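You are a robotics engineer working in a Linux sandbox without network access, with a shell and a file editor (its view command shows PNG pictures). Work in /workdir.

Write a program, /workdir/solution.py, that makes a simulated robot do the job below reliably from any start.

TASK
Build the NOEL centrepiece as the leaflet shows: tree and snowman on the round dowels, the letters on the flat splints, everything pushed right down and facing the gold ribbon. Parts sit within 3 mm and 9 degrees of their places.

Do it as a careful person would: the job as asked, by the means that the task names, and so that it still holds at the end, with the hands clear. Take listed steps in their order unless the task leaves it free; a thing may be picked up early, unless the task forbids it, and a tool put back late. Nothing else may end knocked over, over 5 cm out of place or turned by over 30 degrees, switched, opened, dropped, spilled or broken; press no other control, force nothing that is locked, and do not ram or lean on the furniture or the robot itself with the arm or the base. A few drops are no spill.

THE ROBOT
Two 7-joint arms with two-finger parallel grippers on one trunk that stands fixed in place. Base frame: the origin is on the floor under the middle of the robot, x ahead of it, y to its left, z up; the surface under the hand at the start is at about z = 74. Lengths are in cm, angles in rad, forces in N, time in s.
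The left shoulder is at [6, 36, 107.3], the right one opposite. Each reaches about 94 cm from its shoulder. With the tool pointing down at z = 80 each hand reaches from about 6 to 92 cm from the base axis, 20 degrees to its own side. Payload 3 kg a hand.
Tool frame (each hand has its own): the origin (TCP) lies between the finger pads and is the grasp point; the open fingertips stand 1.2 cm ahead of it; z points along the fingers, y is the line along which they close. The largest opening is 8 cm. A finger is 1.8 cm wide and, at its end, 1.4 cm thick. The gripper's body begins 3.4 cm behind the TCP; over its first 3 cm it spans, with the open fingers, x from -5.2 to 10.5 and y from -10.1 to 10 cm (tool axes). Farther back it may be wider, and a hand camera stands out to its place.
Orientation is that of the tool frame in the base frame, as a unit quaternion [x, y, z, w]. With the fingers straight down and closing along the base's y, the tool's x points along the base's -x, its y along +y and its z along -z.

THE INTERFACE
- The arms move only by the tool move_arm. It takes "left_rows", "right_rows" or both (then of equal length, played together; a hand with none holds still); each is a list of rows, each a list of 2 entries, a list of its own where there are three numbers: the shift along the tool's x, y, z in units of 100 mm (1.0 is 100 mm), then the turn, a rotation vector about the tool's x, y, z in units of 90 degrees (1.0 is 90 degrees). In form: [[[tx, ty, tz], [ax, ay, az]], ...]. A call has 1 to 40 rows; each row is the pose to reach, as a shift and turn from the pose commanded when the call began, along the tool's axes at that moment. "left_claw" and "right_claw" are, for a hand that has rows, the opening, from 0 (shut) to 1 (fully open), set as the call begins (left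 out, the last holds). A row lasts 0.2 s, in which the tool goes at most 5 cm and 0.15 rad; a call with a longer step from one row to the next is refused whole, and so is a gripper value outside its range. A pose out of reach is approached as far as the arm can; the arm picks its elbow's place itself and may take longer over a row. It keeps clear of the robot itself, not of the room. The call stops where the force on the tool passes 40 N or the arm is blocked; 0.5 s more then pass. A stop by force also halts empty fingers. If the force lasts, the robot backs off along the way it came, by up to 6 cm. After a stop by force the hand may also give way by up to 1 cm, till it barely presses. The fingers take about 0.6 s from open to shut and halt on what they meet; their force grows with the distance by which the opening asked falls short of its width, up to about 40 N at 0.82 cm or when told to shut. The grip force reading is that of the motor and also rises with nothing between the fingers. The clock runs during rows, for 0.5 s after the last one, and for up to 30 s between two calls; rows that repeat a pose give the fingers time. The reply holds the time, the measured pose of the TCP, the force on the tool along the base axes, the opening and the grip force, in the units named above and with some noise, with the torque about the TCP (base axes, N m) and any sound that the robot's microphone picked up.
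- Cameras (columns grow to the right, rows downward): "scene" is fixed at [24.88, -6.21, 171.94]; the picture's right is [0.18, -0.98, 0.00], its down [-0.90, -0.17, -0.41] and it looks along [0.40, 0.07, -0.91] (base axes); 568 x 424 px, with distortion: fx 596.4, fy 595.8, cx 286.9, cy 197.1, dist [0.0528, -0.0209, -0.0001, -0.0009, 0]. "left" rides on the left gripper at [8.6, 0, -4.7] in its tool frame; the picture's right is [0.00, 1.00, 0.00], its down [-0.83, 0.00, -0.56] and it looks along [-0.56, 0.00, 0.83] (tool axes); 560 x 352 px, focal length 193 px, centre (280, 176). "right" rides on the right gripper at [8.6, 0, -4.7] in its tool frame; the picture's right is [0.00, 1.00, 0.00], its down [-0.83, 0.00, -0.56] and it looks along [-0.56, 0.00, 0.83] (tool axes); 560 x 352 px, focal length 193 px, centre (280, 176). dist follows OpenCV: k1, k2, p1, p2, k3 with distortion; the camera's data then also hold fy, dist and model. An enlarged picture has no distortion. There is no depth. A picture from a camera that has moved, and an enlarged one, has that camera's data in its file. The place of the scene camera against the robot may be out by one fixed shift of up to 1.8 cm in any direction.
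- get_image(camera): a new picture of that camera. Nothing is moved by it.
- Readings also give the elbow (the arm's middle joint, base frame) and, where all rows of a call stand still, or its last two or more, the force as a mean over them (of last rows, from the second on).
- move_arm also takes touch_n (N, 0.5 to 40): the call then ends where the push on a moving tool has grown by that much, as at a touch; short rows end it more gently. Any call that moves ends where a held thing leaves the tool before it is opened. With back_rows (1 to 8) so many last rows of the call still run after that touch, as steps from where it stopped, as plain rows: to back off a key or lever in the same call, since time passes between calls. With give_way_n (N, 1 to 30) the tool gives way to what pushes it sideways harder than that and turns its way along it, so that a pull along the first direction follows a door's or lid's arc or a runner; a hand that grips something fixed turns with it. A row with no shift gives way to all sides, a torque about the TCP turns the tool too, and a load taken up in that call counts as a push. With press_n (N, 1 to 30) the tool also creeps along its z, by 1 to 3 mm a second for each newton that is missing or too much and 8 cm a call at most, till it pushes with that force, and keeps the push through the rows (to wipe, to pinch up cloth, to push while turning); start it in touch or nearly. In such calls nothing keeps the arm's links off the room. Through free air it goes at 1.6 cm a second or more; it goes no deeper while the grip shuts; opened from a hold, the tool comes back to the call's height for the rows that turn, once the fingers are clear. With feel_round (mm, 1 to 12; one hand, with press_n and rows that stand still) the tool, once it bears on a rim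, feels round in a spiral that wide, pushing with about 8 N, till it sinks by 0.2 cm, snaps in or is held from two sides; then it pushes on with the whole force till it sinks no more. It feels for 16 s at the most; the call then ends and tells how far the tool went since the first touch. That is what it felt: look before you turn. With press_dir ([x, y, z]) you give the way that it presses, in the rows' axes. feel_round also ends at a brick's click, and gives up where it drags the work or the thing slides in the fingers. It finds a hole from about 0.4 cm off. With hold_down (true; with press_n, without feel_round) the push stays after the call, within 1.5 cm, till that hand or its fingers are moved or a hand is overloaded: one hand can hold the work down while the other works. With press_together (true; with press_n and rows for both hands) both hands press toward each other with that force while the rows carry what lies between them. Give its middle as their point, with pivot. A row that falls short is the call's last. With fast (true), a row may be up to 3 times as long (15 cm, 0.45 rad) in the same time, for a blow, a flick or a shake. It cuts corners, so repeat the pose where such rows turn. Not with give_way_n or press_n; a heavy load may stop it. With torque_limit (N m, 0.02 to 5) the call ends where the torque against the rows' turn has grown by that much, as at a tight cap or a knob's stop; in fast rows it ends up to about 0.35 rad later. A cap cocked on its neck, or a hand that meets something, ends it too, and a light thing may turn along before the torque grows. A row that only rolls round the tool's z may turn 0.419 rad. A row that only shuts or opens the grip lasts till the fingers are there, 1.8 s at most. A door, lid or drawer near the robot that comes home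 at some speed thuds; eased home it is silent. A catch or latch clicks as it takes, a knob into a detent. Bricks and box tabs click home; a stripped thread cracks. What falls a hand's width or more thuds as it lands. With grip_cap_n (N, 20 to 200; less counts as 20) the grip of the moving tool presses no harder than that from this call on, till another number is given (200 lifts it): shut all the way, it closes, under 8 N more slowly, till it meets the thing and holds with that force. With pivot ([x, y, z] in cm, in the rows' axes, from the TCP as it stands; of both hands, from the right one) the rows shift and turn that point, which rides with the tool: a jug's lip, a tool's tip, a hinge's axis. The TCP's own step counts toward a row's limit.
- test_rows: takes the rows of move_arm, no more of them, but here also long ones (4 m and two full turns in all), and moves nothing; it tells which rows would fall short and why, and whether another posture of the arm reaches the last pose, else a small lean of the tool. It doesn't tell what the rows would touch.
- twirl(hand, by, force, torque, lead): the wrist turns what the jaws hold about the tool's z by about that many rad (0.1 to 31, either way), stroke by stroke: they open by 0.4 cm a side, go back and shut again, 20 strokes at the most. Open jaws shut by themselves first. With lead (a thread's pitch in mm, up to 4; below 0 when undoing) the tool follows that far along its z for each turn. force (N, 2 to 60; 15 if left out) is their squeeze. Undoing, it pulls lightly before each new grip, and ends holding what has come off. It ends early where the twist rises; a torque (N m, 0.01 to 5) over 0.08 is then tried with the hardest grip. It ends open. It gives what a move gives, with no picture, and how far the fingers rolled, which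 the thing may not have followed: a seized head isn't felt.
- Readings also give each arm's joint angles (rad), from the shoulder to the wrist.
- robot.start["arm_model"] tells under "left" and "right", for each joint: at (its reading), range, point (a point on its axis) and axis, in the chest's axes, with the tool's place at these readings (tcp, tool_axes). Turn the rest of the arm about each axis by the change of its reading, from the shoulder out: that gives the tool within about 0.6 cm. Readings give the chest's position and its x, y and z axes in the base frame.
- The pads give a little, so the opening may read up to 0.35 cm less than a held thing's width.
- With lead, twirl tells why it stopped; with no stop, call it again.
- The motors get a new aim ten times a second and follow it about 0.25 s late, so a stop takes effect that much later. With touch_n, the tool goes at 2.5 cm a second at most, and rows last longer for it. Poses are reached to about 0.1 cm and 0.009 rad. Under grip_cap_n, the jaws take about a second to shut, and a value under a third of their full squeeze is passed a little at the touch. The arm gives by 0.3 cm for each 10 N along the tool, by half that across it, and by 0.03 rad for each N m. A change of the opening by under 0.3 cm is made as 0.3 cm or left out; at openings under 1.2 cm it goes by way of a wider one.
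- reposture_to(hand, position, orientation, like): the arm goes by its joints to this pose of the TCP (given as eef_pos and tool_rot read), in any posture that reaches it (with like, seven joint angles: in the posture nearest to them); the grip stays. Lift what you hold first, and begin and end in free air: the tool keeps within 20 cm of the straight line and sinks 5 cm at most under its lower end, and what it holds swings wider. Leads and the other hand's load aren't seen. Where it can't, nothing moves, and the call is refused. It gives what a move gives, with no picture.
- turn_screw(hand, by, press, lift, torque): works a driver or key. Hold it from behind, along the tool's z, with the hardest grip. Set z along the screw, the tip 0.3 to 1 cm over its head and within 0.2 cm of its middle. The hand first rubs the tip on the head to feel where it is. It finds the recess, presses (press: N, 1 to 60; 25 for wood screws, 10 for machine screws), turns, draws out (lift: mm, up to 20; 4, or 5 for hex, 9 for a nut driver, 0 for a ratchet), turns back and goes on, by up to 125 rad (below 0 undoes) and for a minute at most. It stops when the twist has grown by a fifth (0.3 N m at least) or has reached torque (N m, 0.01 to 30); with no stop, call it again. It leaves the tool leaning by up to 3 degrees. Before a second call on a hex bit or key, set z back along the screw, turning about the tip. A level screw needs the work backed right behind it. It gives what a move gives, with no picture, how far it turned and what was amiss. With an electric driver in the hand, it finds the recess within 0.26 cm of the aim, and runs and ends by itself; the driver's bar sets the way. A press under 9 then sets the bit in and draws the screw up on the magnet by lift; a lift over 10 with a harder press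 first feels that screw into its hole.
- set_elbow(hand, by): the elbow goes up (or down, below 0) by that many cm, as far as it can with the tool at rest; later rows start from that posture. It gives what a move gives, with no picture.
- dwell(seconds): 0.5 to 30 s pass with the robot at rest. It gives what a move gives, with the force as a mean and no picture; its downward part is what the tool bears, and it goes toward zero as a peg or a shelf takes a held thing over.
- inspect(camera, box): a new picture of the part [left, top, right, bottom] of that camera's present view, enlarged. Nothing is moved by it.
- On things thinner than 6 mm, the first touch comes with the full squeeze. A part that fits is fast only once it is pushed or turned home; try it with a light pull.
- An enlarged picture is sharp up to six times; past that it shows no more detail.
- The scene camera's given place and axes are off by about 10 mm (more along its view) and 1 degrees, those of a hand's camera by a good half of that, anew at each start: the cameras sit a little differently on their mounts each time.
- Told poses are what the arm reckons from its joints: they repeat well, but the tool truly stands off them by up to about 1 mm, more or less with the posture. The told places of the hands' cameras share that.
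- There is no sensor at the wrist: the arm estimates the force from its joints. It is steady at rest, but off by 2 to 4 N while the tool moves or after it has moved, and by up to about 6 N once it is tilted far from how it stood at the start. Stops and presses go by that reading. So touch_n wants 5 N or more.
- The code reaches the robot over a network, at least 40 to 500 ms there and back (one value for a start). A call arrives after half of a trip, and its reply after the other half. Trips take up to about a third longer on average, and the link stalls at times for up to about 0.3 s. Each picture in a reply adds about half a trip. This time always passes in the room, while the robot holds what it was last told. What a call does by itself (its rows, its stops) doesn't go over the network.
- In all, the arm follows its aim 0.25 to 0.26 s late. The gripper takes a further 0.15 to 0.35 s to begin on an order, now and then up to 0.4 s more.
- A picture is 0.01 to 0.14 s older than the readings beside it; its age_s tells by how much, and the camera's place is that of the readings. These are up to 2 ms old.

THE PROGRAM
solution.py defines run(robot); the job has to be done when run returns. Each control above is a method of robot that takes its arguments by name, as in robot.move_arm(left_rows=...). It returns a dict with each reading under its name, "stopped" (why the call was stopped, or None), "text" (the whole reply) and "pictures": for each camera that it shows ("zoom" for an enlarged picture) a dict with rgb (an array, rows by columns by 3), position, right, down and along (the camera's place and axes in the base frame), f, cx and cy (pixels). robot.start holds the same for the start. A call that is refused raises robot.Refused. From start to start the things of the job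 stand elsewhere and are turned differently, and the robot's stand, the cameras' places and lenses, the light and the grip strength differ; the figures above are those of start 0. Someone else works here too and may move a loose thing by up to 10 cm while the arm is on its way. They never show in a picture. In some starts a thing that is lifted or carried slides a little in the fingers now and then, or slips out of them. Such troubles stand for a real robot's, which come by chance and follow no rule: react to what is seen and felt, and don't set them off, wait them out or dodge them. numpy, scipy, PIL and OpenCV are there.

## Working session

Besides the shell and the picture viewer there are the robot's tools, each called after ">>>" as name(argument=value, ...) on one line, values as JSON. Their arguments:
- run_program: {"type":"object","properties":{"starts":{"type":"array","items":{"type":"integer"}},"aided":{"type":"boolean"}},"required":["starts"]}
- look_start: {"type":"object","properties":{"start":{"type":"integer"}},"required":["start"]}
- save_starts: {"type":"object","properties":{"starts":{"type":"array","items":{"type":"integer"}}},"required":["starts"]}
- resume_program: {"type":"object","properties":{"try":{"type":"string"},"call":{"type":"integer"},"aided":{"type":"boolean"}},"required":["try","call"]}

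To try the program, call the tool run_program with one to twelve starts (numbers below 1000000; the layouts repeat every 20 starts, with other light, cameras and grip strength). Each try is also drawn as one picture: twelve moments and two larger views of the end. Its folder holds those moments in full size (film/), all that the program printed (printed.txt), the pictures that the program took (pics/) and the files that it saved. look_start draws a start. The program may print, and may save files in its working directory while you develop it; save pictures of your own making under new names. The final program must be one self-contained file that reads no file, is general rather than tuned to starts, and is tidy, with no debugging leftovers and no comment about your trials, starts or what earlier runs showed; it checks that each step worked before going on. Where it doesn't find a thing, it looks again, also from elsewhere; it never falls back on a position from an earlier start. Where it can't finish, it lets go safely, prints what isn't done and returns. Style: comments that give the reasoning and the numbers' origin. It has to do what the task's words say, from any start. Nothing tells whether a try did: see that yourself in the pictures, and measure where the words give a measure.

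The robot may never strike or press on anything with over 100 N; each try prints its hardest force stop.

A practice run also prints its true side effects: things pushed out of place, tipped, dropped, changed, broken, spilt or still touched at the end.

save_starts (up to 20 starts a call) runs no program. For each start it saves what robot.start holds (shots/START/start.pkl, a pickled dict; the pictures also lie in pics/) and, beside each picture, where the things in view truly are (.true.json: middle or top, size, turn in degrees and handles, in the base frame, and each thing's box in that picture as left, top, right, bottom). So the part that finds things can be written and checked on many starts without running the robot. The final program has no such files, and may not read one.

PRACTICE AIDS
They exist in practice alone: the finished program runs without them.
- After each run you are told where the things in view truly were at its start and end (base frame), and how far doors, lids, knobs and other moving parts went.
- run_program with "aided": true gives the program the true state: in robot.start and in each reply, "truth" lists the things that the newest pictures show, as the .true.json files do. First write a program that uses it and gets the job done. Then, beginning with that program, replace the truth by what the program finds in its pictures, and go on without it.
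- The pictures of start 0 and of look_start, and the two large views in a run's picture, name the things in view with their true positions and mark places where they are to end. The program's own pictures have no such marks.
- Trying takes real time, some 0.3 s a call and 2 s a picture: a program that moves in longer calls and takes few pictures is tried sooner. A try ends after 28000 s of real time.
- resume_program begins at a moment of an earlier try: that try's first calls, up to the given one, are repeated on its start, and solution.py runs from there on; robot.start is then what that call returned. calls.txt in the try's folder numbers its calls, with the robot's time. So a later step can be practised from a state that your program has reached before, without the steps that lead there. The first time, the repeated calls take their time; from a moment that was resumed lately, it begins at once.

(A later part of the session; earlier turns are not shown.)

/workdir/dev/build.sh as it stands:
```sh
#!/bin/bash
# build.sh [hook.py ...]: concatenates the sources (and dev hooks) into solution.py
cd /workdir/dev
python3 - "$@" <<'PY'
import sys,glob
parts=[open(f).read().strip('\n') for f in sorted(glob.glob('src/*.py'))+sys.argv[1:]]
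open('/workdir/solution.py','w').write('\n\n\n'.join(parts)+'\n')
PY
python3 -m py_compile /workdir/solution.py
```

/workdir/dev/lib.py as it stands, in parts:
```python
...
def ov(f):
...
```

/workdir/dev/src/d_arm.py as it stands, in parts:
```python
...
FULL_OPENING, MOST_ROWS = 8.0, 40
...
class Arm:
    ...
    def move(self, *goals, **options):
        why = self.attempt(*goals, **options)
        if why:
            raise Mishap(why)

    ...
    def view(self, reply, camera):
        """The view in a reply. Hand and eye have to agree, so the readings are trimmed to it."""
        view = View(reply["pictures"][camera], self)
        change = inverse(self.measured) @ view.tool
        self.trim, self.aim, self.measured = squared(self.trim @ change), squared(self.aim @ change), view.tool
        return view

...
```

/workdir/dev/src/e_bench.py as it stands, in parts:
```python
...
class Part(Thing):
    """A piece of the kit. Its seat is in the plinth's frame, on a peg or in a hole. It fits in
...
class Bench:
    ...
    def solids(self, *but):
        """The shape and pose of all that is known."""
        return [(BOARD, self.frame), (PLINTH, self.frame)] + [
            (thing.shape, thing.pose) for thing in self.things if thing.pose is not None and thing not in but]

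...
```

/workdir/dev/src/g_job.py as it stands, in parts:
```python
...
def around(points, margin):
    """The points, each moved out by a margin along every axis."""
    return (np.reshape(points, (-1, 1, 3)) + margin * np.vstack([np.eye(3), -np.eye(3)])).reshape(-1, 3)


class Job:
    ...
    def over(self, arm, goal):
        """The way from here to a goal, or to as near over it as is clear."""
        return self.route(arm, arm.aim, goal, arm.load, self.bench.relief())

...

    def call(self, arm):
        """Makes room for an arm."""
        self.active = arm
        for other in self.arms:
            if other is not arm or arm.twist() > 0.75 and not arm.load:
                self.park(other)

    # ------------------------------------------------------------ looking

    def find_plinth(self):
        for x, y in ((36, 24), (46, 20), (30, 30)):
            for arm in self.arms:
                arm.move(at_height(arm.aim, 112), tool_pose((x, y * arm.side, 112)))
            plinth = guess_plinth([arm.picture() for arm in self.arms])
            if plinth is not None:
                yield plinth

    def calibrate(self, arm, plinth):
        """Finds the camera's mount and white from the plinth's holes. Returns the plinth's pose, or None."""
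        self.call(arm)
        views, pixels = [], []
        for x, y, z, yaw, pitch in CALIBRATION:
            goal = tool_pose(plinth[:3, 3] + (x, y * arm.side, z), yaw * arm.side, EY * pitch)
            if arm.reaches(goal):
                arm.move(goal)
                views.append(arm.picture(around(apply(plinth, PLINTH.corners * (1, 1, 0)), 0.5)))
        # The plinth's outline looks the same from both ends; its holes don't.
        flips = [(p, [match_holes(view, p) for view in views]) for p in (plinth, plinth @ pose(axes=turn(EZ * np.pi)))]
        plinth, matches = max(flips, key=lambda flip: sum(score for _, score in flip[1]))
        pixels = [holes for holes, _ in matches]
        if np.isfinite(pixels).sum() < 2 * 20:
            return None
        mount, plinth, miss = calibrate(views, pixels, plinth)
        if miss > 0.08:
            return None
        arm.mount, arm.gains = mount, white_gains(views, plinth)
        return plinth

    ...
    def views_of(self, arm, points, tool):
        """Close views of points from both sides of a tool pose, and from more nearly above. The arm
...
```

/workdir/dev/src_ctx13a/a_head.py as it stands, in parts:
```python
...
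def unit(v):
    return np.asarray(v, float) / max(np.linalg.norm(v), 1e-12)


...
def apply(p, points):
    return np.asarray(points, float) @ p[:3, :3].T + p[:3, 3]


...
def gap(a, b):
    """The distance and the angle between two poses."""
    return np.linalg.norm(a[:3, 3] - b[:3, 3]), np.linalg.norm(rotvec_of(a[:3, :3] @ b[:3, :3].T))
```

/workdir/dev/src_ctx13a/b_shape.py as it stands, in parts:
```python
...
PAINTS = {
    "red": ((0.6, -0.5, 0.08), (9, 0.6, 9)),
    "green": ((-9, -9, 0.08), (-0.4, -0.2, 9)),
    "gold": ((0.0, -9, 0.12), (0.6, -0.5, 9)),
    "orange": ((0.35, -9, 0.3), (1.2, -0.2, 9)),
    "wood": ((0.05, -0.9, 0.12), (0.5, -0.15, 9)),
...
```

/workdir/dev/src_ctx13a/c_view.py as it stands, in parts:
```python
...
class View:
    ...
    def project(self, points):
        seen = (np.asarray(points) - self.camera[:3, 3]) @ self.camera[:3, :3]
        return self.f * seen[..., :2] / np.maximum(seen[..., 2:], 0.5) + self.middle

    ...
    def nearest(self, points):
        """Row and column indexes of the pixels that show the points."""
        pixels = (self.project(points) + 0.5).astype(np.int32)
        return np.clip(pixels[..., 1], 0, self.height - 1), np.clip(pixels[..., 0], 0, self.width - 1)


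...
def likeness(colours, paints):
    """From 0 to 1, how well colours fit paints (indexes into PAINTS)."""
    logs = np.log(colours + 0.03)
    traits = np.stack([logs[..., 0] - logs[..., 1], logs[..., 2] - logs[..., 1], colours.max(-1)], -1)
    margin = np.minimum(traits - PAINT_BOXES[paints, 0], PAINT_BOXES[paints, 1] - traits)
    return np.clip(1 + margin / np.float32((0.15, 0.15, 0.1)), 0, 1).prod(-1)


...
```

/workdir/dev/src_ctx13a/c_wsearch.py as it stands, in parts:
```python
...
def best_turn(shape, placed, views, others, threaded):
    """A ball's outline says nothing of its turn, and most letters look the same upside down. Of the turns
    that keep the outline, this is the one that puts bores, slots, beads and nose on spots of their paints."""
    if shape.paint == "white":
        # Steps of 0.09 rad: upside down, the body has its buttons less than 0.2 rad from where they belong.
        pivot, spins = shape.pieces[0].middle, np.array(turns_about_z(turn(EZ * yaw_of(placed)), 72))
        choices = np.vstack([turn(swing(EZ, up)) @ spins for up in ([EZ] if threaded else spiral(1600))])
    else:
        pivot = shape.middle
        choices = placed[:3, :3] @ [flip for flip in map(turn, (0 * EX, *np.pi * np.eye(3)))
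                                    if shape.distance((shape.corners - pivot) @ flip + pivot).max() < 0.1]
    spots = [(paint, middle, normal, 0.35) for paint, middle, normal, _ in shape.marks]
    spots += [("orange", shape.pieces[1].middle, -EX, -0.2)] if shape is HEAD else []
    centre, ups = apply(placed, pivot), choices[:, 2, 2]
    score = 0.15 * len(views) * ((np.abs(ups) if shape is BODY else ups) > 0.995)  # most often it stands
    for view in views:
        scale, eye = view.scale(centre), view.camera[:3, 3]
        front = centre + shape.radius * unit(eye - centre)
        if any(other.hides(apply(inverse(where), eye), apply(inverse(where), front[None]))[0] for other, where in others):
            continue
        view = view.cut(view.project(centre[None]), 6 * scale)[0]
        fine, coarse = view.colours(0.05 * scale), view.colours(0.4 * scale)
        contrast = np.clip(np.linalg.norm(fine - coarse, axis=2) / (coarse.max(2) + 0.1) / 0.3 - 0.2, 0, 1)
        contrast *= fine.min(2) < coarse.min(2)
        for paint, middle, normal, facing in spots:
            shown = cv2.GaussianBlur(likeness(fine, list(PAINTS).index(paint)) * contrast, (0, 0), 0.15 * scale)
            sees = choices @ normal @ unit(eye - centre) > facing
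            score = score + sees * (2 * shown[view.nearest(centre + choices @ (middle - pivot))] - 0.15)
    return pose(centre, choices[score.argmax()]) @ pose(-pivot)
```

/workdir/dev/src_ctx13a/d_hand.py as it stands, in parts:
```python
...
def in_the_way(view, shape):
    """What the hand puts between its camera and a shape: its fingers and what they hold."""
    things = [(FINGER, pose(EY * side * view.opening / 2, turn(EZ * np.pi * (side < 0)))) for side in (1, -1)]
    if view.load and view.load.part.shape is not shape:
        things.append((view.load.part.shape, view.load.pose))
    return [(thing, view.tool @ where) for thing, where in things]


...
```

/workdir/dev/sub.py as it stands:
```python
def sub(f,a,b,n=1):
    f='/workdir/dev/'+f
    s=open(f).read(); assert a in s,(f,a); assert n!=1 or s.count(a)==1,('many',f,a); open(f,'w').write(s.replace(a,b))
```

```bash
cd /workdir/dev; cat evaltwin.py; cat > e.py <<'E'
from sub import sub
sub('src/c_wsearch.py','''        for paint, middle, normal, facing in spots:
            shown = cv2.GaussianBlur(likeness(fine, list(PAINTS).index(paint)) * contrast, (0, 0), 0.15 * scale)
            sees = choices @ normal @ unit(eye - centre) > facing
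            score = score + sees * (2 * shown[view.nearest(centre + choices @ (middle - pivot))] - 0.15)
''','''        free = np.ones(contrast.shape, np.uint8)  # a finger's edge would pass for a dark spot
        for finger, where in in_the_way(view, shape):
            cv2.fillConvexPoly(free, cv2.convexHull(np.int32(view.project(apply(where, finger.corners)))), 0)
        free = cv2.distanceTransform(free, cv2.DIST_L2, 3) > 0.5 * scale
        for paint, middle, normal, facing in spots:
            shown = cv2.GaussianBlur(likeness(fine, list(PAINTS).index(paint)) * contrast, (0, 0), 0.15 * scale)
            pixels = view.nearest(centre + choices @ (middle - pivot))
            score = score + (choices @ normal @ unit(eye - centre) > facing) * free[pixels] * (2 * shown[pixels] - 0.15)
''')
sub('src/g_job.py','''    # ------------------------------------------------------------ looking

''','''    # ------------------------------------------------------------ looking

    def call_to_look(self, arm):
        """Calls an empty hand and opens it wide in free air: the fingers would hide the middle of its view."""
        self.call(arm)
        if self.bench and arm.width < FULL_OPENING - 0.5:
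            arm.move(*self.over(arm, arm.aim))
            arm.move(arm.aim, opening=FULL_OPENING)

''')
sub('src/g_job.py','''        self.call(arm)
        views, outward = [],''','''        self.call_to_look(arm)
        views, outward = [],''')
sub('src/g_job.py','''            self.call(arm)
            views = self.views_of(arm, around(apply(guess''','''            self.call_to_look(arm)
            views = self.views_of(arm, around(apply(guess''')
E
python3 e.py; cat > t.py <<'E'
from lib import *
import sys
bad=0;n=0
for f in sorted(glob.glob('/workdir/runs/05[0-3]_start*/ov/*_study_*.pkl')):
    d=ov(f); p=d['part']; b=d['bench']
    if p.shape.paint not in('red','white') or len(d['views'])<2: continue
    X=d['X']; Y=best_turn(p.shape,X,d['views'],b.solids(p),False); n+=1
    a=gap(X,Y)[1]
    if a>0.25: print(f[14:],'%.2f'%a,'up',X[2,2].round(2),Y[2,2].round(2))
print(n)
E
time python3 t.py
```

```text
exec(open('/workdir/dev/lib.py').read())
def spot_maps(shape, centre, views, others, blur):
    out=[]
    for view in views:
        scale, eye = view.scale(centre), view.camera[:3, 3]
        front = centre + shape.radius * unit(eye - centre)
        if any(other.hides(apply(inverse(where), eye), apply(inverse(where), front[None]))[0] for other, where in others):
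            continue
        view = view.cut(view.project(centre[None]), 6 * scale)[0]
        fine, coarse = view.colours(0.05 * scale), view.colours(0.4 * scale)
        contrast = np.clip(np.linalg.norm(fine - coarse, axis=2) / (coarse.max(2) + 0.1) / 0.3 - 0.2, 0, 1)
        contrast *= fine.min(2) < coarse.min(2)
        out.append((view,unit(eye-centre),{paint:cv2.GaussianBlur(likeness(fine, list(PAINTS).index(paint)) * contrast, (0, 0), blur * scale) for paint in ('dark','red','black','orange')}))
    return out
def merit(shape,centre,maps,choices,sat):
    pivot=shape.pieces[0].middle
    spots = [(paint, middle, normal, 0.35) for paint, middle, normal, _ in shape.marks]
    spots += [("orange", shape.pieces[1].middle, -EX, -0.2)] if shape is HEAD else []
    score=0
    for view,toeye,m in maps:
        for paint,middle,normal,facing in spots:
            sees=choices@normal@toeye>facing
            score=score+sees*(np.minimum(2*m[paint][view.nearest(centre+choices@(middle-pivot))],sat)-0.15)
    return score
small=np.array([turn(np.array(r)) for r in itertools.product(np.arange(-.2,.21,.05),repeat=3)])
flip=turn(EX*np.pi)
files=[f for r in sys.argv[2:] for f in sorted(glob.glob(f'/workdir/runs/{r}*/ov/*{sys.argv[1]}*.pkl'))]
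for f in files:
    d=ov(f); b=d['bench']; part=d['part']; views=d['views']; placed=d['X']; shape=part.shape
    if len(views)<3: continue
    centre=apply(placed,shape.pieces[0].middle); R=placed[:3,:3]
    out=[]
    for blur,sat in ((0.15,1),(0.15,9),(0.25,9)):
        maps=spot_maps(shape,centre,views,b.solids(part),blur)
        if 'exam' in f:
            sp=np.array(turns_about_z(np.eye(3),48)); A,B=sp,flip@sp
        else: A,B=R@small,R@flip@small
        a,c=(np.max(merit(shape,centre,maps,x,sat)) for x in (A,B))
        out.append('%5.1f %5.1f d %5.1f'%(a,c,a-c))
    print(f[14:], len(views), 'tilt %3.0f'%np.degrees(tilt_of(placed)), ' | '.join(out), flush=True)
050_start66/ov/145_study_N.pkl 3.14 up 1.0 -1.0
050_start67/ov/148_study_N.pkl 3.14 up 0.0 -0.0
050_start71/ov/095_study_body.pkl 3.10 up -0.72 0.75
050_start71/ov/116_study_body.pkl 3.08 up 0.78 -0.75
050_start71/ov/141_study_head.pkl 3.09 up -0.14 0.1
050_start71/ov/154_study_head.pkl 3.02 up -0.41 0.53
051_start75/ov/076_study_body.pkl 3.13 up 1.0 -1.0
051_start75/ov/107_study_body.pkl 3.10 up -1.0 1.0
051_start75/ov/137_study_body.pkl 3.09 up -0.35 0.21
052_start86/ov/176_study_E.pkl 3.14 up 1.0 -1.0
157
real	3m16.434s
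user	4m24.085s
sys	0m0.814s
```

```bash
cd /workdir; grep "\[145\]" runs/050_start66/log.txt | cut -c1-200;  grep "\[148\]" runs/050_start67/log.txt | cut -c1-200; grep "\[95\]\|\[116\]\|\[141\]\|\[154\]" runs/050_start71/log.txt | cut -c1-200; cd dev; ./build.sh hook_log.py
```

```text
1016  1422   study the N (array([59.7, -2.3, 78. ]), 'up', array([-0., -0., -1.]), 'yaw 36') [145] sc 0.94 seen 188 d [-0.22 -0.32  0.03] r [-0.1 -0.   0.5] n5
1121  1298   study the N (array([ 47.6, -20.7,  77.4]), 'up', array([ 0.47,  0.88, -0.  ]), 'yaw -76') [148] sc 0.93 seen 170 d [ 0.01 -0.    0.04] r [0.2 0.3 0.1] n5
 780  1031   study the body (array([65.5,  0.3, 76.4]), 'up', array([-0.68, -0.17, -0.72]), 'yaw 116') [95] sc 0.81 seen 87 d [-0.02  0.15  0.1 ] r [5.2 2.4 2.2] n1
 976  1312   study the body (array([60. , -8.5, 77.3]), 'up', array([0.33, 0.52, 0.78]), 'yaw -40') [116] sc 0.87 seen 82 d [0.02 0.01 0.04] r [-1.1  2.4  0. ] n1
1248  1684   study the head (array([48.2,  0.1, 79.3]), 'up', array([-0.67,  0.73, -0.14]), 'yaw 11') [141] sc 0.73 seen 59 d [-0.    0.04  0.02] r [ 4.2  0.6 -1.2] n1
1451  1993   study the head (array([47.9, -0.9, 79.3]), 'up', array([ 0.67, -0.62, -0.41]), 'yaw 74') [154] sc 0.77 seen 65 d [-0.    0.01  0.03] r [5.5 3.3 4.6] n1
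```

>>> run_program(starts=[89,90,91,92,93,94,95,96])

```text
start 89: the program ran to its end; ended at 1598 s after 1341 calls; force stops 0; side effects: none; picture: runs/054_start89/film.png
truly, at the start (base frame, cm): round bamboo dowel middle [59.1, 18.9, 80.4], turned -90.0 degrees; round bamboo dowel middle [59.3, 15.1, 80.4], turned -90.0 degrees; largest green tree tier middle [50.8, 9.0, 75.9], turned -90.0 degrees; large green tree tier middle [33.2, 23.6, 75.7], turned 72.0 degrees; small green tree tier middle [33.3, 2.4, 75.8], turned 25.0 degrees; smallest green tree tier middle [42.8, 8.8, 75.9], turned -90.0 degrees; gold tree star middle [59.2, 7.0, 77.1], turned -90.0 degrees; snowman body middle [60.1, -20.2, 77.1], turned 91.0 degrees; snowman head middle [63.7, -40.8, 76.6], turned 2.0 degrees; black snowman hat middle [43.3, -38.2, 75.9], turned 43.0 degrees; red letter n middle [51.1, -35.2, 78.0], turned -178.0 degrees; red letter o middle [37.4, -30.9, 78.0], turned 178.0 degrees; red letter e middle [36.1, -41.3, 78.0], turned -66.0 degrees; red letter l middle [49.8, -30.2, 78.0], turned -90.0 degrees; centrepiece leaflet middle [77.6, -3.4, 87.3], turned -92.0 degrees; white foam plinth middle [45.8, -10.0, 76.3], turned -90.0 degrees
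truly, at the end (base frame, cm): flat bamboo splint middle [42.2, 0.7, 77.2], turned -90.0 degrees; flat bamboo splint middle [42.2, -19.0, 77.2], turned -90.0 degrees; largest green tree tier middle [48.4, -2.8, 78.7], turned -107.0 degrees; large green tree tier middle [48.3, -2.8, 80.7], turned -7.0 degrees; small green tree tier middle [48.3, -2.8, 82.7], turned -95.0 degrees; smallest green tree tier middle [48.4, -2.8, 84.7], turned -105.0 degrees; gold tree star middle [48.3, -2.8, 87.9], turned -90.0 degrees; snowman body middle [48.4, -17.1, 79.9], turned -90.0 degrees; snowman head middle [47.8, -17.1, 83.9], turned -90.0 degrees; black snowman hat middle [48.4, -17.1, 86.7], turned -60.0 degrees; red letter n middle [42.2, -1.1, 80.8], turned -90.0 degrees; red letter o middle [42.2, -7.3, 80.8], turned 90.0 degrees; red letter e middle [42.1, -13.3, 80.8], turned -90.0 degrees; red letter l middle [42.2, -19.1, 80.8], turned -90.0 degrees
The centrepiece is built.

start 90: the program ran to its end; ended at 1627 s after 1513 calls; force stops 0; side effects: none; picture: runs/054_start90/film.png
truly, at the start (base frame, cm): round bamboo dowel middle [64.1, 33.9, 80.4], turned -90.0 degrees; round bamboo dowel middle [64.3, 30.1, 80.4], turned -90.0 degrees; flat bamboo splint middle [44.3, 36.8, 76.5], turned -90.0 degrees; flat bamboo splint middle [44.3, 34.2, 76.5], turned -90.0 degrees; largest green tree tier middle [55.8, 24.0, 75.9], turned -90.0 degrees; large green tree tier middle [40.2, 31.9, 75.9], turned 99.0 degrees; small green tree tier middle [41.0, 10.5, 75.9], turned -95.0 degrees; smallest green tree tier middle [48.7, 28.8, 75.9], turned -75.0 degrees; gold tree star middle [71.2, 27.4, 76.2], turned 59.0 degrees; snowman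 body middle [75.4, -25.0, 76.2], turned 8.0 degrees; snowman head middle [63.7, -19.5, 76.6], turned -90.0 degrees; black snowman hat middle [61.3, -27.9, 75.9], turned 154.0 degrees; red letter n middle [53.3, -24.5, 78.0], turned 94.0 degrees; red letter o middle [46.3, -15.3, 78.0], turned -90.0 degrees; red letter e middle [44.7, -22.7, 78.0], turned 147.0 degrees; red letter l middle [50.9, -16.9, 78.0], turned 17.0 degrees
truly, at the end (base frame, cm): flat bamboo splint middle [47.3, -4.0, 77.2], turned 90.0 degrees; largest green tree tier middle [53.5, 12.3, 78.7], turned -111.0 degrees; large green tree tier middle [53.5, 12.3, 80.7], turned 14.0 degrees; small green tree tier middle [53.5, 12.3, 82.7], turned -166.0 degrees; smallest green tree tier middle [53.5, 12.3, 84.7], turned -121.0 degrees; gold tree star middle [53.4, 12.3, 87.9], turned -91.0 degrees; snowman body middle [53.4, -2.1, 79.9], turned -90.0 degrees; snowman head middle [52.9, -2.1, 83.9], turned -90.0 degrees; black snowman hat middle [53.5, -2.1, 86.7], turned 113.0 degrees; red letter n middle [47.3, 13.9, 80.8], turned -90.0 degrees; red letter o middle [47.3, 7.6, 80.8], turned -90.0 degrees; red letter e middle [47.3, 1.6, 80.8], turned -90.0 degrees; red letter l middle [47.2, -4.0, 80.8], turned -90.0 degrees
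the body: it is turned
the E's splint: it has moved
the L: it is not in the hand
The centrepiece is built.

start 91: the program ran to its end; ended at 1534 s after 1322 calls; force stops 0; side effects: none; picture: runs/054_start91/film.png
truly, at the start (base frame, cm): round bamboo dowel middle [59.1, 28.9, 80.4], turned -90.0 degrees; round bamboo dowel middle [59.3, 25.1, 80.4], turned -90.0 degrees; flat bamboo splint middle [39.3, 31.8, 76.5], turned -90.0 degrees; flat bamboo splint middle [39.3, 29.2, 76.5], turned -90.0 degrees; flat bamboo splint middle [39.3, 26.6, 76.5], turned -90.0 degrees; flat bamboo splint middle [39.3, 24.0, 76.5], turned -90.0 degrees; largest green tree tier middle [50.8, 19.0, 75.9], turned -90.0 degrees; large green tree tier middle [34.9, 16.2, 75.9], turned 63.0 degrees; small green tree tier middle [62.8, 33.5, 75.9], turned -44.0 degrees; smallest green tree tier middle [47.0, 24.6, 75.9], turned 89.0 degrees; gold tree star middle [59.2, 17.0, 77.1], turned -90.0 degrees; snowman body middle [57.9, -12.0, 77.1], turned 65.0 degrees; snowman head middle [59.4, -25.1, 76.6], turned -146.0 degrees; black snowman hat middle [60.7, -31.1, 75.9], turned -89.0 degrees; red letter n middle [49.8, -29.3, 78.0], turned -90.0 degrees; red letter o middle [45.2, -21.0, 78.0], turned -26.0 degrees
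truly, at the end (base frame, cm): flat bamboo splint middle [42.2, 10.6, 77.2], turned -90.0 degrees; flat bamboo splint middle [42.3, -9.1, 77.2], turned 90.0 degrees; largest green tree tier middle [48.4, 7.1, 78.7], turned -105.0 degrees; large green tree tier middle [48.5, 7.1, 80.7], turned 71.0 degrees; small green tree tier middle [48.5, 7.1, 82.7], turned -19.0 degrees; smallest green tree tier middle [48.5, 7.1, 84.7], turned 59.0 degrees; gold tree star middle [48.5, 7.1, 87.9], turned -92.0 degrees; snowman body middle [48.4, -7.2, 79.9], turned -90.0 degrees; snowman head middle [47.9, -7.2, 83.9], turned -90.0 degrees; black snowman hat middle [48.4, -7.2, 86.7], turned -58.0 degrees; red letter n middle [42.3, 8.8, 80.8], turned -90.0 degrees; red letter o middle [42.3, 2.5, 80.8], turned 90.0 degrees; red letter e middle [42.3, -3.5, 80.8], turned -90.0 degrees; red letter l middle [42.3, -9.1, 80.8], turned -90.0 degrees
The centrepiece is built.

start 92: the program ran to its end; ended at 1671 s after 1409 calls; force stops 0; side effects: none; picture: runs/054_start92/film.png
truly, at the start (base frame, cm): round bamboo dowel middle [64.1, 33.9, 80.4], turned -90.0 degrees; round bamboo dowel middle [64.1, 30.0, 80.4], turned -90.0 degrees; largest green tree tier middle [55.8, 24.0, 75.9], turned -90.0 degrees; large green tree tier middle [50.0, 30.6, 75.9], turned 171.0 degrees; small green tree tier middle [64.1, 41.1, 75.9], turned 153.0 degrees; smallest green tree tier middle [47.8, 23.8, 75.9], turned -90.0 degrees; gold tree star middle [64.2, 22.0, 77.1], turned -90.0 degrees; snowman body middle [62.3, -8.5, 77.1], turned 4.0 degrees; snowman head middle [51.0, -30.8, 76.6], turned -79.0 degrees; black snowman hat middle [67.6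, -27.3, 75.9], turned -20.0 degrees; red letter n middle [53.4, -22.8, 78.0], turned 71.0 degrees; red letter o middle [43.1, -15.9, 78.0], turned 149.0 degrees; red letter e middle [42.2, -31.3, 78.0], turned 168.0 degrees; red letter l middle [53.4, -16.3, 78.0], turned -123.0 degrees; white foam plinth middle [50.8, 5.0, 76.3], turned -90.0 degrees; centrepiece work board middle [53.8, 5.0, 75.6], turned -90.0 degrees
truly, at the end (base frame, cm): largest green tree tier middle [53.3, 12.2, 78.7], turned -108.0 degrees; large green tree tier middle [53.3, 12.3, 80.7], turned 102.0 degrees; small green tree tier middle [53.3, 12.3, 82.7], turned 105.0 degrees; smallest green tree tier middle [53.3, 12.3, 84.7], turned -120.0 degrees; gold tree star middle [53.3, 12.2, 87.9], turned -90.0 degrees; snowman body middle [53.4, -2.1, 79.9], turned -90.0 degrees; snowman head middle [52.8, -2.1, 83.9], turned -90.0 degrees; black snowman hat middle [53.4, -2.1, 86.7], turned 9.0 degrees; red letter n middle [47.2, 13.9, 80.8], turned -90.0 degrees; red letter o middle [47.1, 7.6, 80.8], turned -90.0 degrees; red letter e middle [47.2, 1.6, 80.8], turned -90.0 degrees; red letter l middle [47.2, -4.1, 80.8], turned -90.0 degrees
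The centrepiece is built.

start 93: the program ran to its end; ended at 1833 s after 1487 calls; force stops 0; side effects: none; picture: runs/054_start93/film.png
truly, at the start (base frame, cm): round bamboo dowel middle [64.1, 23.9, 80.4], turned -90.0 degrees; round bamboo dowel middle [64.1, 20.0, 80.4], turned -90.0 degrees; flat bamboo splint middle [44.3, 26.8, 76.5], turned -90.0 degrees; flat bamboo splint middle [44.3, 24.2, 76.5], turned -90.0 degrees; flat bamboo splint middle [44.3, 21.6, 76.5], turned -90.0 degrees; flat bamboo splint middle [44.3, 19.0, 76.5], turned -90.0 degrees; largest green tree tier middle [55.8, 14.0, 75.9], turned -90.0 degrees; large green tree tier middle [37.5, 17.1, 75.6], turned 152.0 degrees; small green tree tier middle [49.9, 20.6, 75.9], turned -111.0 degrees; smallest green tree tier middle [60.8, -11.0, 75.9], turned 170.0 degrees; gold tree star middle [64.2, 12.0, 77.1], turned -90.0 degrees; snowman body middle [61.6, -16.9, 77.1], turned -154.0 degrees; snowman head middle [60.0, -37.6, 76.6], turned -92.0 degrees; black snowman hat middle [66.7, -36.0, 75.9], turned -94.0 degrees; red letter n middle [48.3, -40.1, 78.0], turned -42.0 degrees; red letter o middle [44.5, -29.0, 78.0], turned 23.0 degrees
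truly, at the end (base frame, cm): flat bamboo splint middle [47.2, -14.1, 77.2], turned 90.0 degrees; largest green tree tier middle [53.4, 2.3, 78.7], turned -90.0 degrees; large green tree tier middle [53.4, 2.3, 80.7], turned 93.0 degrees; small green tree tier middle [53.4, 2.3, 82.7], turned -165.0 degrees; smallest green tree tier middle [53.4, 2.3, 84.7], turned 112.0 degrees; gold tree star middle [53.3, 2.3, 87.9], turned -91.0 degrees; snowman body middle [53.4, -12.1, 79.9], turned -90.0 degrees; snowman head middle [52.9, -12.1, 83.9], turned -90.0 degrees; black snowman hat middle [53.4, -12.1, 86.7], turned -24.0 degrees; red letter n middle [47.2, 3.9, 80.8], turned -90.0 degrees; red letter o middle [47.3, -2.4, 80.8], turned 90.0 degrees; red letter e middle [47.3, -8.4, 80.8], turned -90.0 degrees; red letter l middle [47.2, -14.1, 80.8], turned -90.0 degrees
the body: it is turned
the head: it is turned
The centrepiece is built.

start 94: the program ran to its end; ended at 3988 s after 2669 calls; force stops 0; side effects: none; picture: runs/054_start94/film.png
truly, at the start (base frame, cm): round bamboo dowel middle [59.1, 23.9, 80.4], turned -90.0 degrees; round bamboo dowel middle [59.3, 20.1, 80.4], turned -90.0 degrees; largest green tree tier middle [50.8, 14.0, 75.9], turned -90.0 degrees; large green tree tier middle [51.3, 29.8, 75.9], turned -5.0 degrees; small green tree tier middle [34.9, 33.9, 75.6], turned 168.0 degrees; smallest green tree tier middle [43.0, 17.1, 75.9], turned 124.0 degrees; gold tree star middle [59.2, 12.0, 77.1], turned -90.0 degrees; snowman body middle [56.9, -20.4, 77.1], turned 35.0 degrees; snowman head middle [55.5, -30.5, 76.6], turned 100.0 degrees; black snowman hat middle [57.0, -40.7, 75.9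], turned 121.0 degrees; red letter n middle [56.6, -35.5, 78.0], turned -6.0 degrees; red letter o middle [40.9, -23.6, 78.0], turned -177.0 degrees; red letter e middle [41.6, -36.7, 78.0], turned 56.0 degrees; red letter l middle [48.0, -26.2, 78.0], turned -43.0 degrees; centrepiece leaflet middle [78.9, -9.6, 87.3], turned -78.0 degrees; white foam plinth middle [45.8, -5.0, 76.3], turned -90.0 degrees
truly, at the end (base frame, cm): flat bamboo splint middle [42.2, -14.1, 77.2], turned 90.0 degrees; largest green tree tier middle [48.4, 2.2, 78.7], turned -135.0 degrees; large green tree tier middle [48.3, 2.1, 80.7], turned -58.0 degrees; small green tree tier middle [48.4, 2.2, 82.7], turned 133.0 degrees; smallest green tree tier middle [48.4, 2.2, 84.7], turned 88.0 degrees; gold tree star middle [48.4, 2.2, 87.9], turned -92.0 degrees; snowman body middle [48.4, -12.2, 79.9], turned -90.0 degrees; snowman head middle [47.8, -12.3, 83.9], turned -80.0 degrees; black snowman hat middle [48.4, -12.2, 86.7], turned 17.0 degrees; red letter n middle [42.2, 3.8, 80.8], turned -90.0 degrees; red letter o middle [42.2, -2.4, 80.8], turned -90.0 degrees; red letter e middle [42.2, -8.4, 80.8], turned -90.0 degrees; red letter l middle [42.2, -14.2, 80.8], turned -90.0 degrees
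the hat: it is not on its seat
the hat: it has moved
the N: it is not in the hand
the E: stopped in row 8 (right hand): the held thing left the tool; the commanded pose is now the measured one
the head: it is turned
the head: it is turned
the head: it is turned
the head: it is turned
the head: it is turned
the head: it is turned
the head: it is turned
the head: it is turned
the head: it is turned
the head: it is turned
the head: it is turned
the head: it is turned
the head: it is turned
the head: it is turned
Not done: the head

start 95: the program ran to its end; ended at 2710 s after 1964 calls; force stops 0; side effects: none; picture: runs/054_start95/film.png
truly, at the start (base frame, cm): round bamboo dowel middle [59.1, 23.9, 80.4], turned -90.0 degrees; round bamboo dowel middle [59.3, 20.1, 80.4], turned -90.0 degrees; largest green tree tier middle [53.2, 18.2, 75.9], turned -155.0 degrees; large green tree tier middle [36.2, 32.6, 75.9], turned -103.0 degrees; small green tree tier middle [58.2, 31.9, 75.9], turned 52.0 degrees; smallest green tree tier middle [42.8, 18.8, 75.9], turned -93.0 degrees; gold tree star middle [59.2, 12.0, 77.1], turned -90.0 degrees; snowman body middle [57.1, -20.9, 77.1], turned 24.0 degrees; snowman head middle [51.7, -41.4, 76.6], turned 33.0 degrees; black snowman hat middle [64.6, -36.3, 75.7], turned 57.0 degrees; red letter n middle [49.8, -34.4, 78.0], turned -90.0 degrees; red letter o middle [44.0, -29.3, 78.0], turned -67.0 degrees; red letter e middle [40.7, -39.1, 78.0], turned -94.0 degrees; red letter l middle [49.8, -25.2, 78.0], turned -90.0 degrees; centrepiece leaflet middle [78.5, -1.6, 87.3], turned -97.0 degrees; white foam plinth middle [45.8, -5.0, 76.3], turned -90.0 degrees
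truly, at the end (base frame, cm): flat bamboo splint middle [42.3, -14.1, 77.2], turned 90.0 degrees; largest green tree tier middle [48.4, 2.2, 78.7], turned 158.0 degrees; large green tree tier middle [48.4, 2.2, 80.7], turned 75.0 degrees; small green tree tier middle [48.4, 2.2, 82.7], turned -91.0 degrees; smallest green tree tier middle [48.4, 2.2, 84.7], turned -136.0 degrees; gold tree star middle [48.4, 2.2, 87.9], turned -91.0 degrees; snowman body middle [48.4, -12.2, 79.9], turned -90.0 degrees; snowman head middle [47.9, -12.2, 83.9], turned -92.0 degrees; black snowman hat middle [48.4, -12.2, 86.7], turned 65.0 degrees; red letter n middle [42.2, 3.8, 80.8], turned -90.0 degrees; red letter o middle [42.2, -2.5, 80.8], turned -90.0 degrees; red letter e middle [42.2, -8.4, 80.8], turned -90.0 degrees; red letter l middle [42.2, -14.1, 80.8], turned -90.0 degrees
the small tier: it is not in the hand
the smallest tier: stopped in row 11 (left hand): the held thing left the tool; the commanded pose is now the measured one
the body: something has been moved
the hat: it is not on its seat
the hat: it is not in the hand
the hat: it is not in the hand
The centrepiece is built.

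start 96: the program ran to its end; ended at 2055 s after 1921 calls; force stops 0; side effects: none; picture: runs/054_start96/film.png
truly, at the start (base frame, cm): round bamboo dowel middle [64.1, 23.9, 80.4], turned -90.0 degrees; round bamboo dowel middle [64.1, 20.0, 80.4], turned -90.0 degrees; flat bamboo splint middle [44.3, 21.6, 76.5], turned -90.0 degrees; largest green tree tier middle [53.6, 17.9, 75.9], turned -1.0 degrees; large green tree tier middle [51.4, 28.0, 75.9], turned -5.0 degrees; small green tree tier middle [59.5, 32.2, 75.9], turned 141.0 degrees; smallest green tree tier middle [47.8, 13.8, 75.9], turned -90.0 degrees; gold tree star middle [64.2, 12.0, 77.1], turned -90.0 degrees; snowman body middle [61.7, -15.3, 77.1], turned 67.0 degrees; snowman head middle [61.7, -38.4, 76.6], turned 112.0 degrees; black snowman hat middle [50.4, -39.8, 75.9], turned -27.0 degrees; red letter n middle [55.2, -35.2, 78.0], turned 95.0 degrees; red letter o middle [46.3, -25.3, 78.0], turned -90.0 degrees; red letter e middle [43.8, -36.7, 78.0], turned 23.0 degrees; red letter l middle [51.0, -23.1, 78.0], turned 36.0 degrees; white foam plinth middle [50.8, -5.0, 76.3], turned -90.0 degrees
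truly, at the end (base frame, cm): flat bamboo splint middle [47.3, -14.1, 77.2], turned 90.0 degrees; largest green tree tier middle [53.4, 2.2, 78.7], turned 15.0 degrees; large green tree tier middle [53.4, 2.2, 80.7], turned -16.0 degrees; small green tree tier middle [53.4, 2.2, 82.7], turned 105.0 degrees; smallest green tree tier middle [53.4, 2.1, 84.7], turned -59.0 degrees; gold tree star middle [53.4, 2.1, 87.9], turned -90.0 degrees; snowman body middle [53.5, -12.2, 79.9], turned 180.0 degrees; snowman head middle [53.3, -11.7, 83.9], turned -157.0 degrees; black snowman hat middle [57.7, -21.4, 76.3], turned 46.0 degrees; red letter n middle [47.2, 3.9, 80.8], turned -90.0 degrees; red letter o middle [47.3, -2.4, 80.8], turned -90.0 degrees; red letter e middle [47.3, -8.4, 80.8], turned -90.0 degrees; red letter l middle [47.3, -14.1, 80.8], turned -90.0 degrees
the body: it is turned
the body: it is turned
the body: it is turned
the body: it is turned
the body: it is turned
the body: it is turned
the body: it is turned
the body: it is turned
the body: it is turned
the body: it is turned
the body: it is turned
the body: it is turned
the body: it is turned
the body: it is turned
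Not done: the body
```

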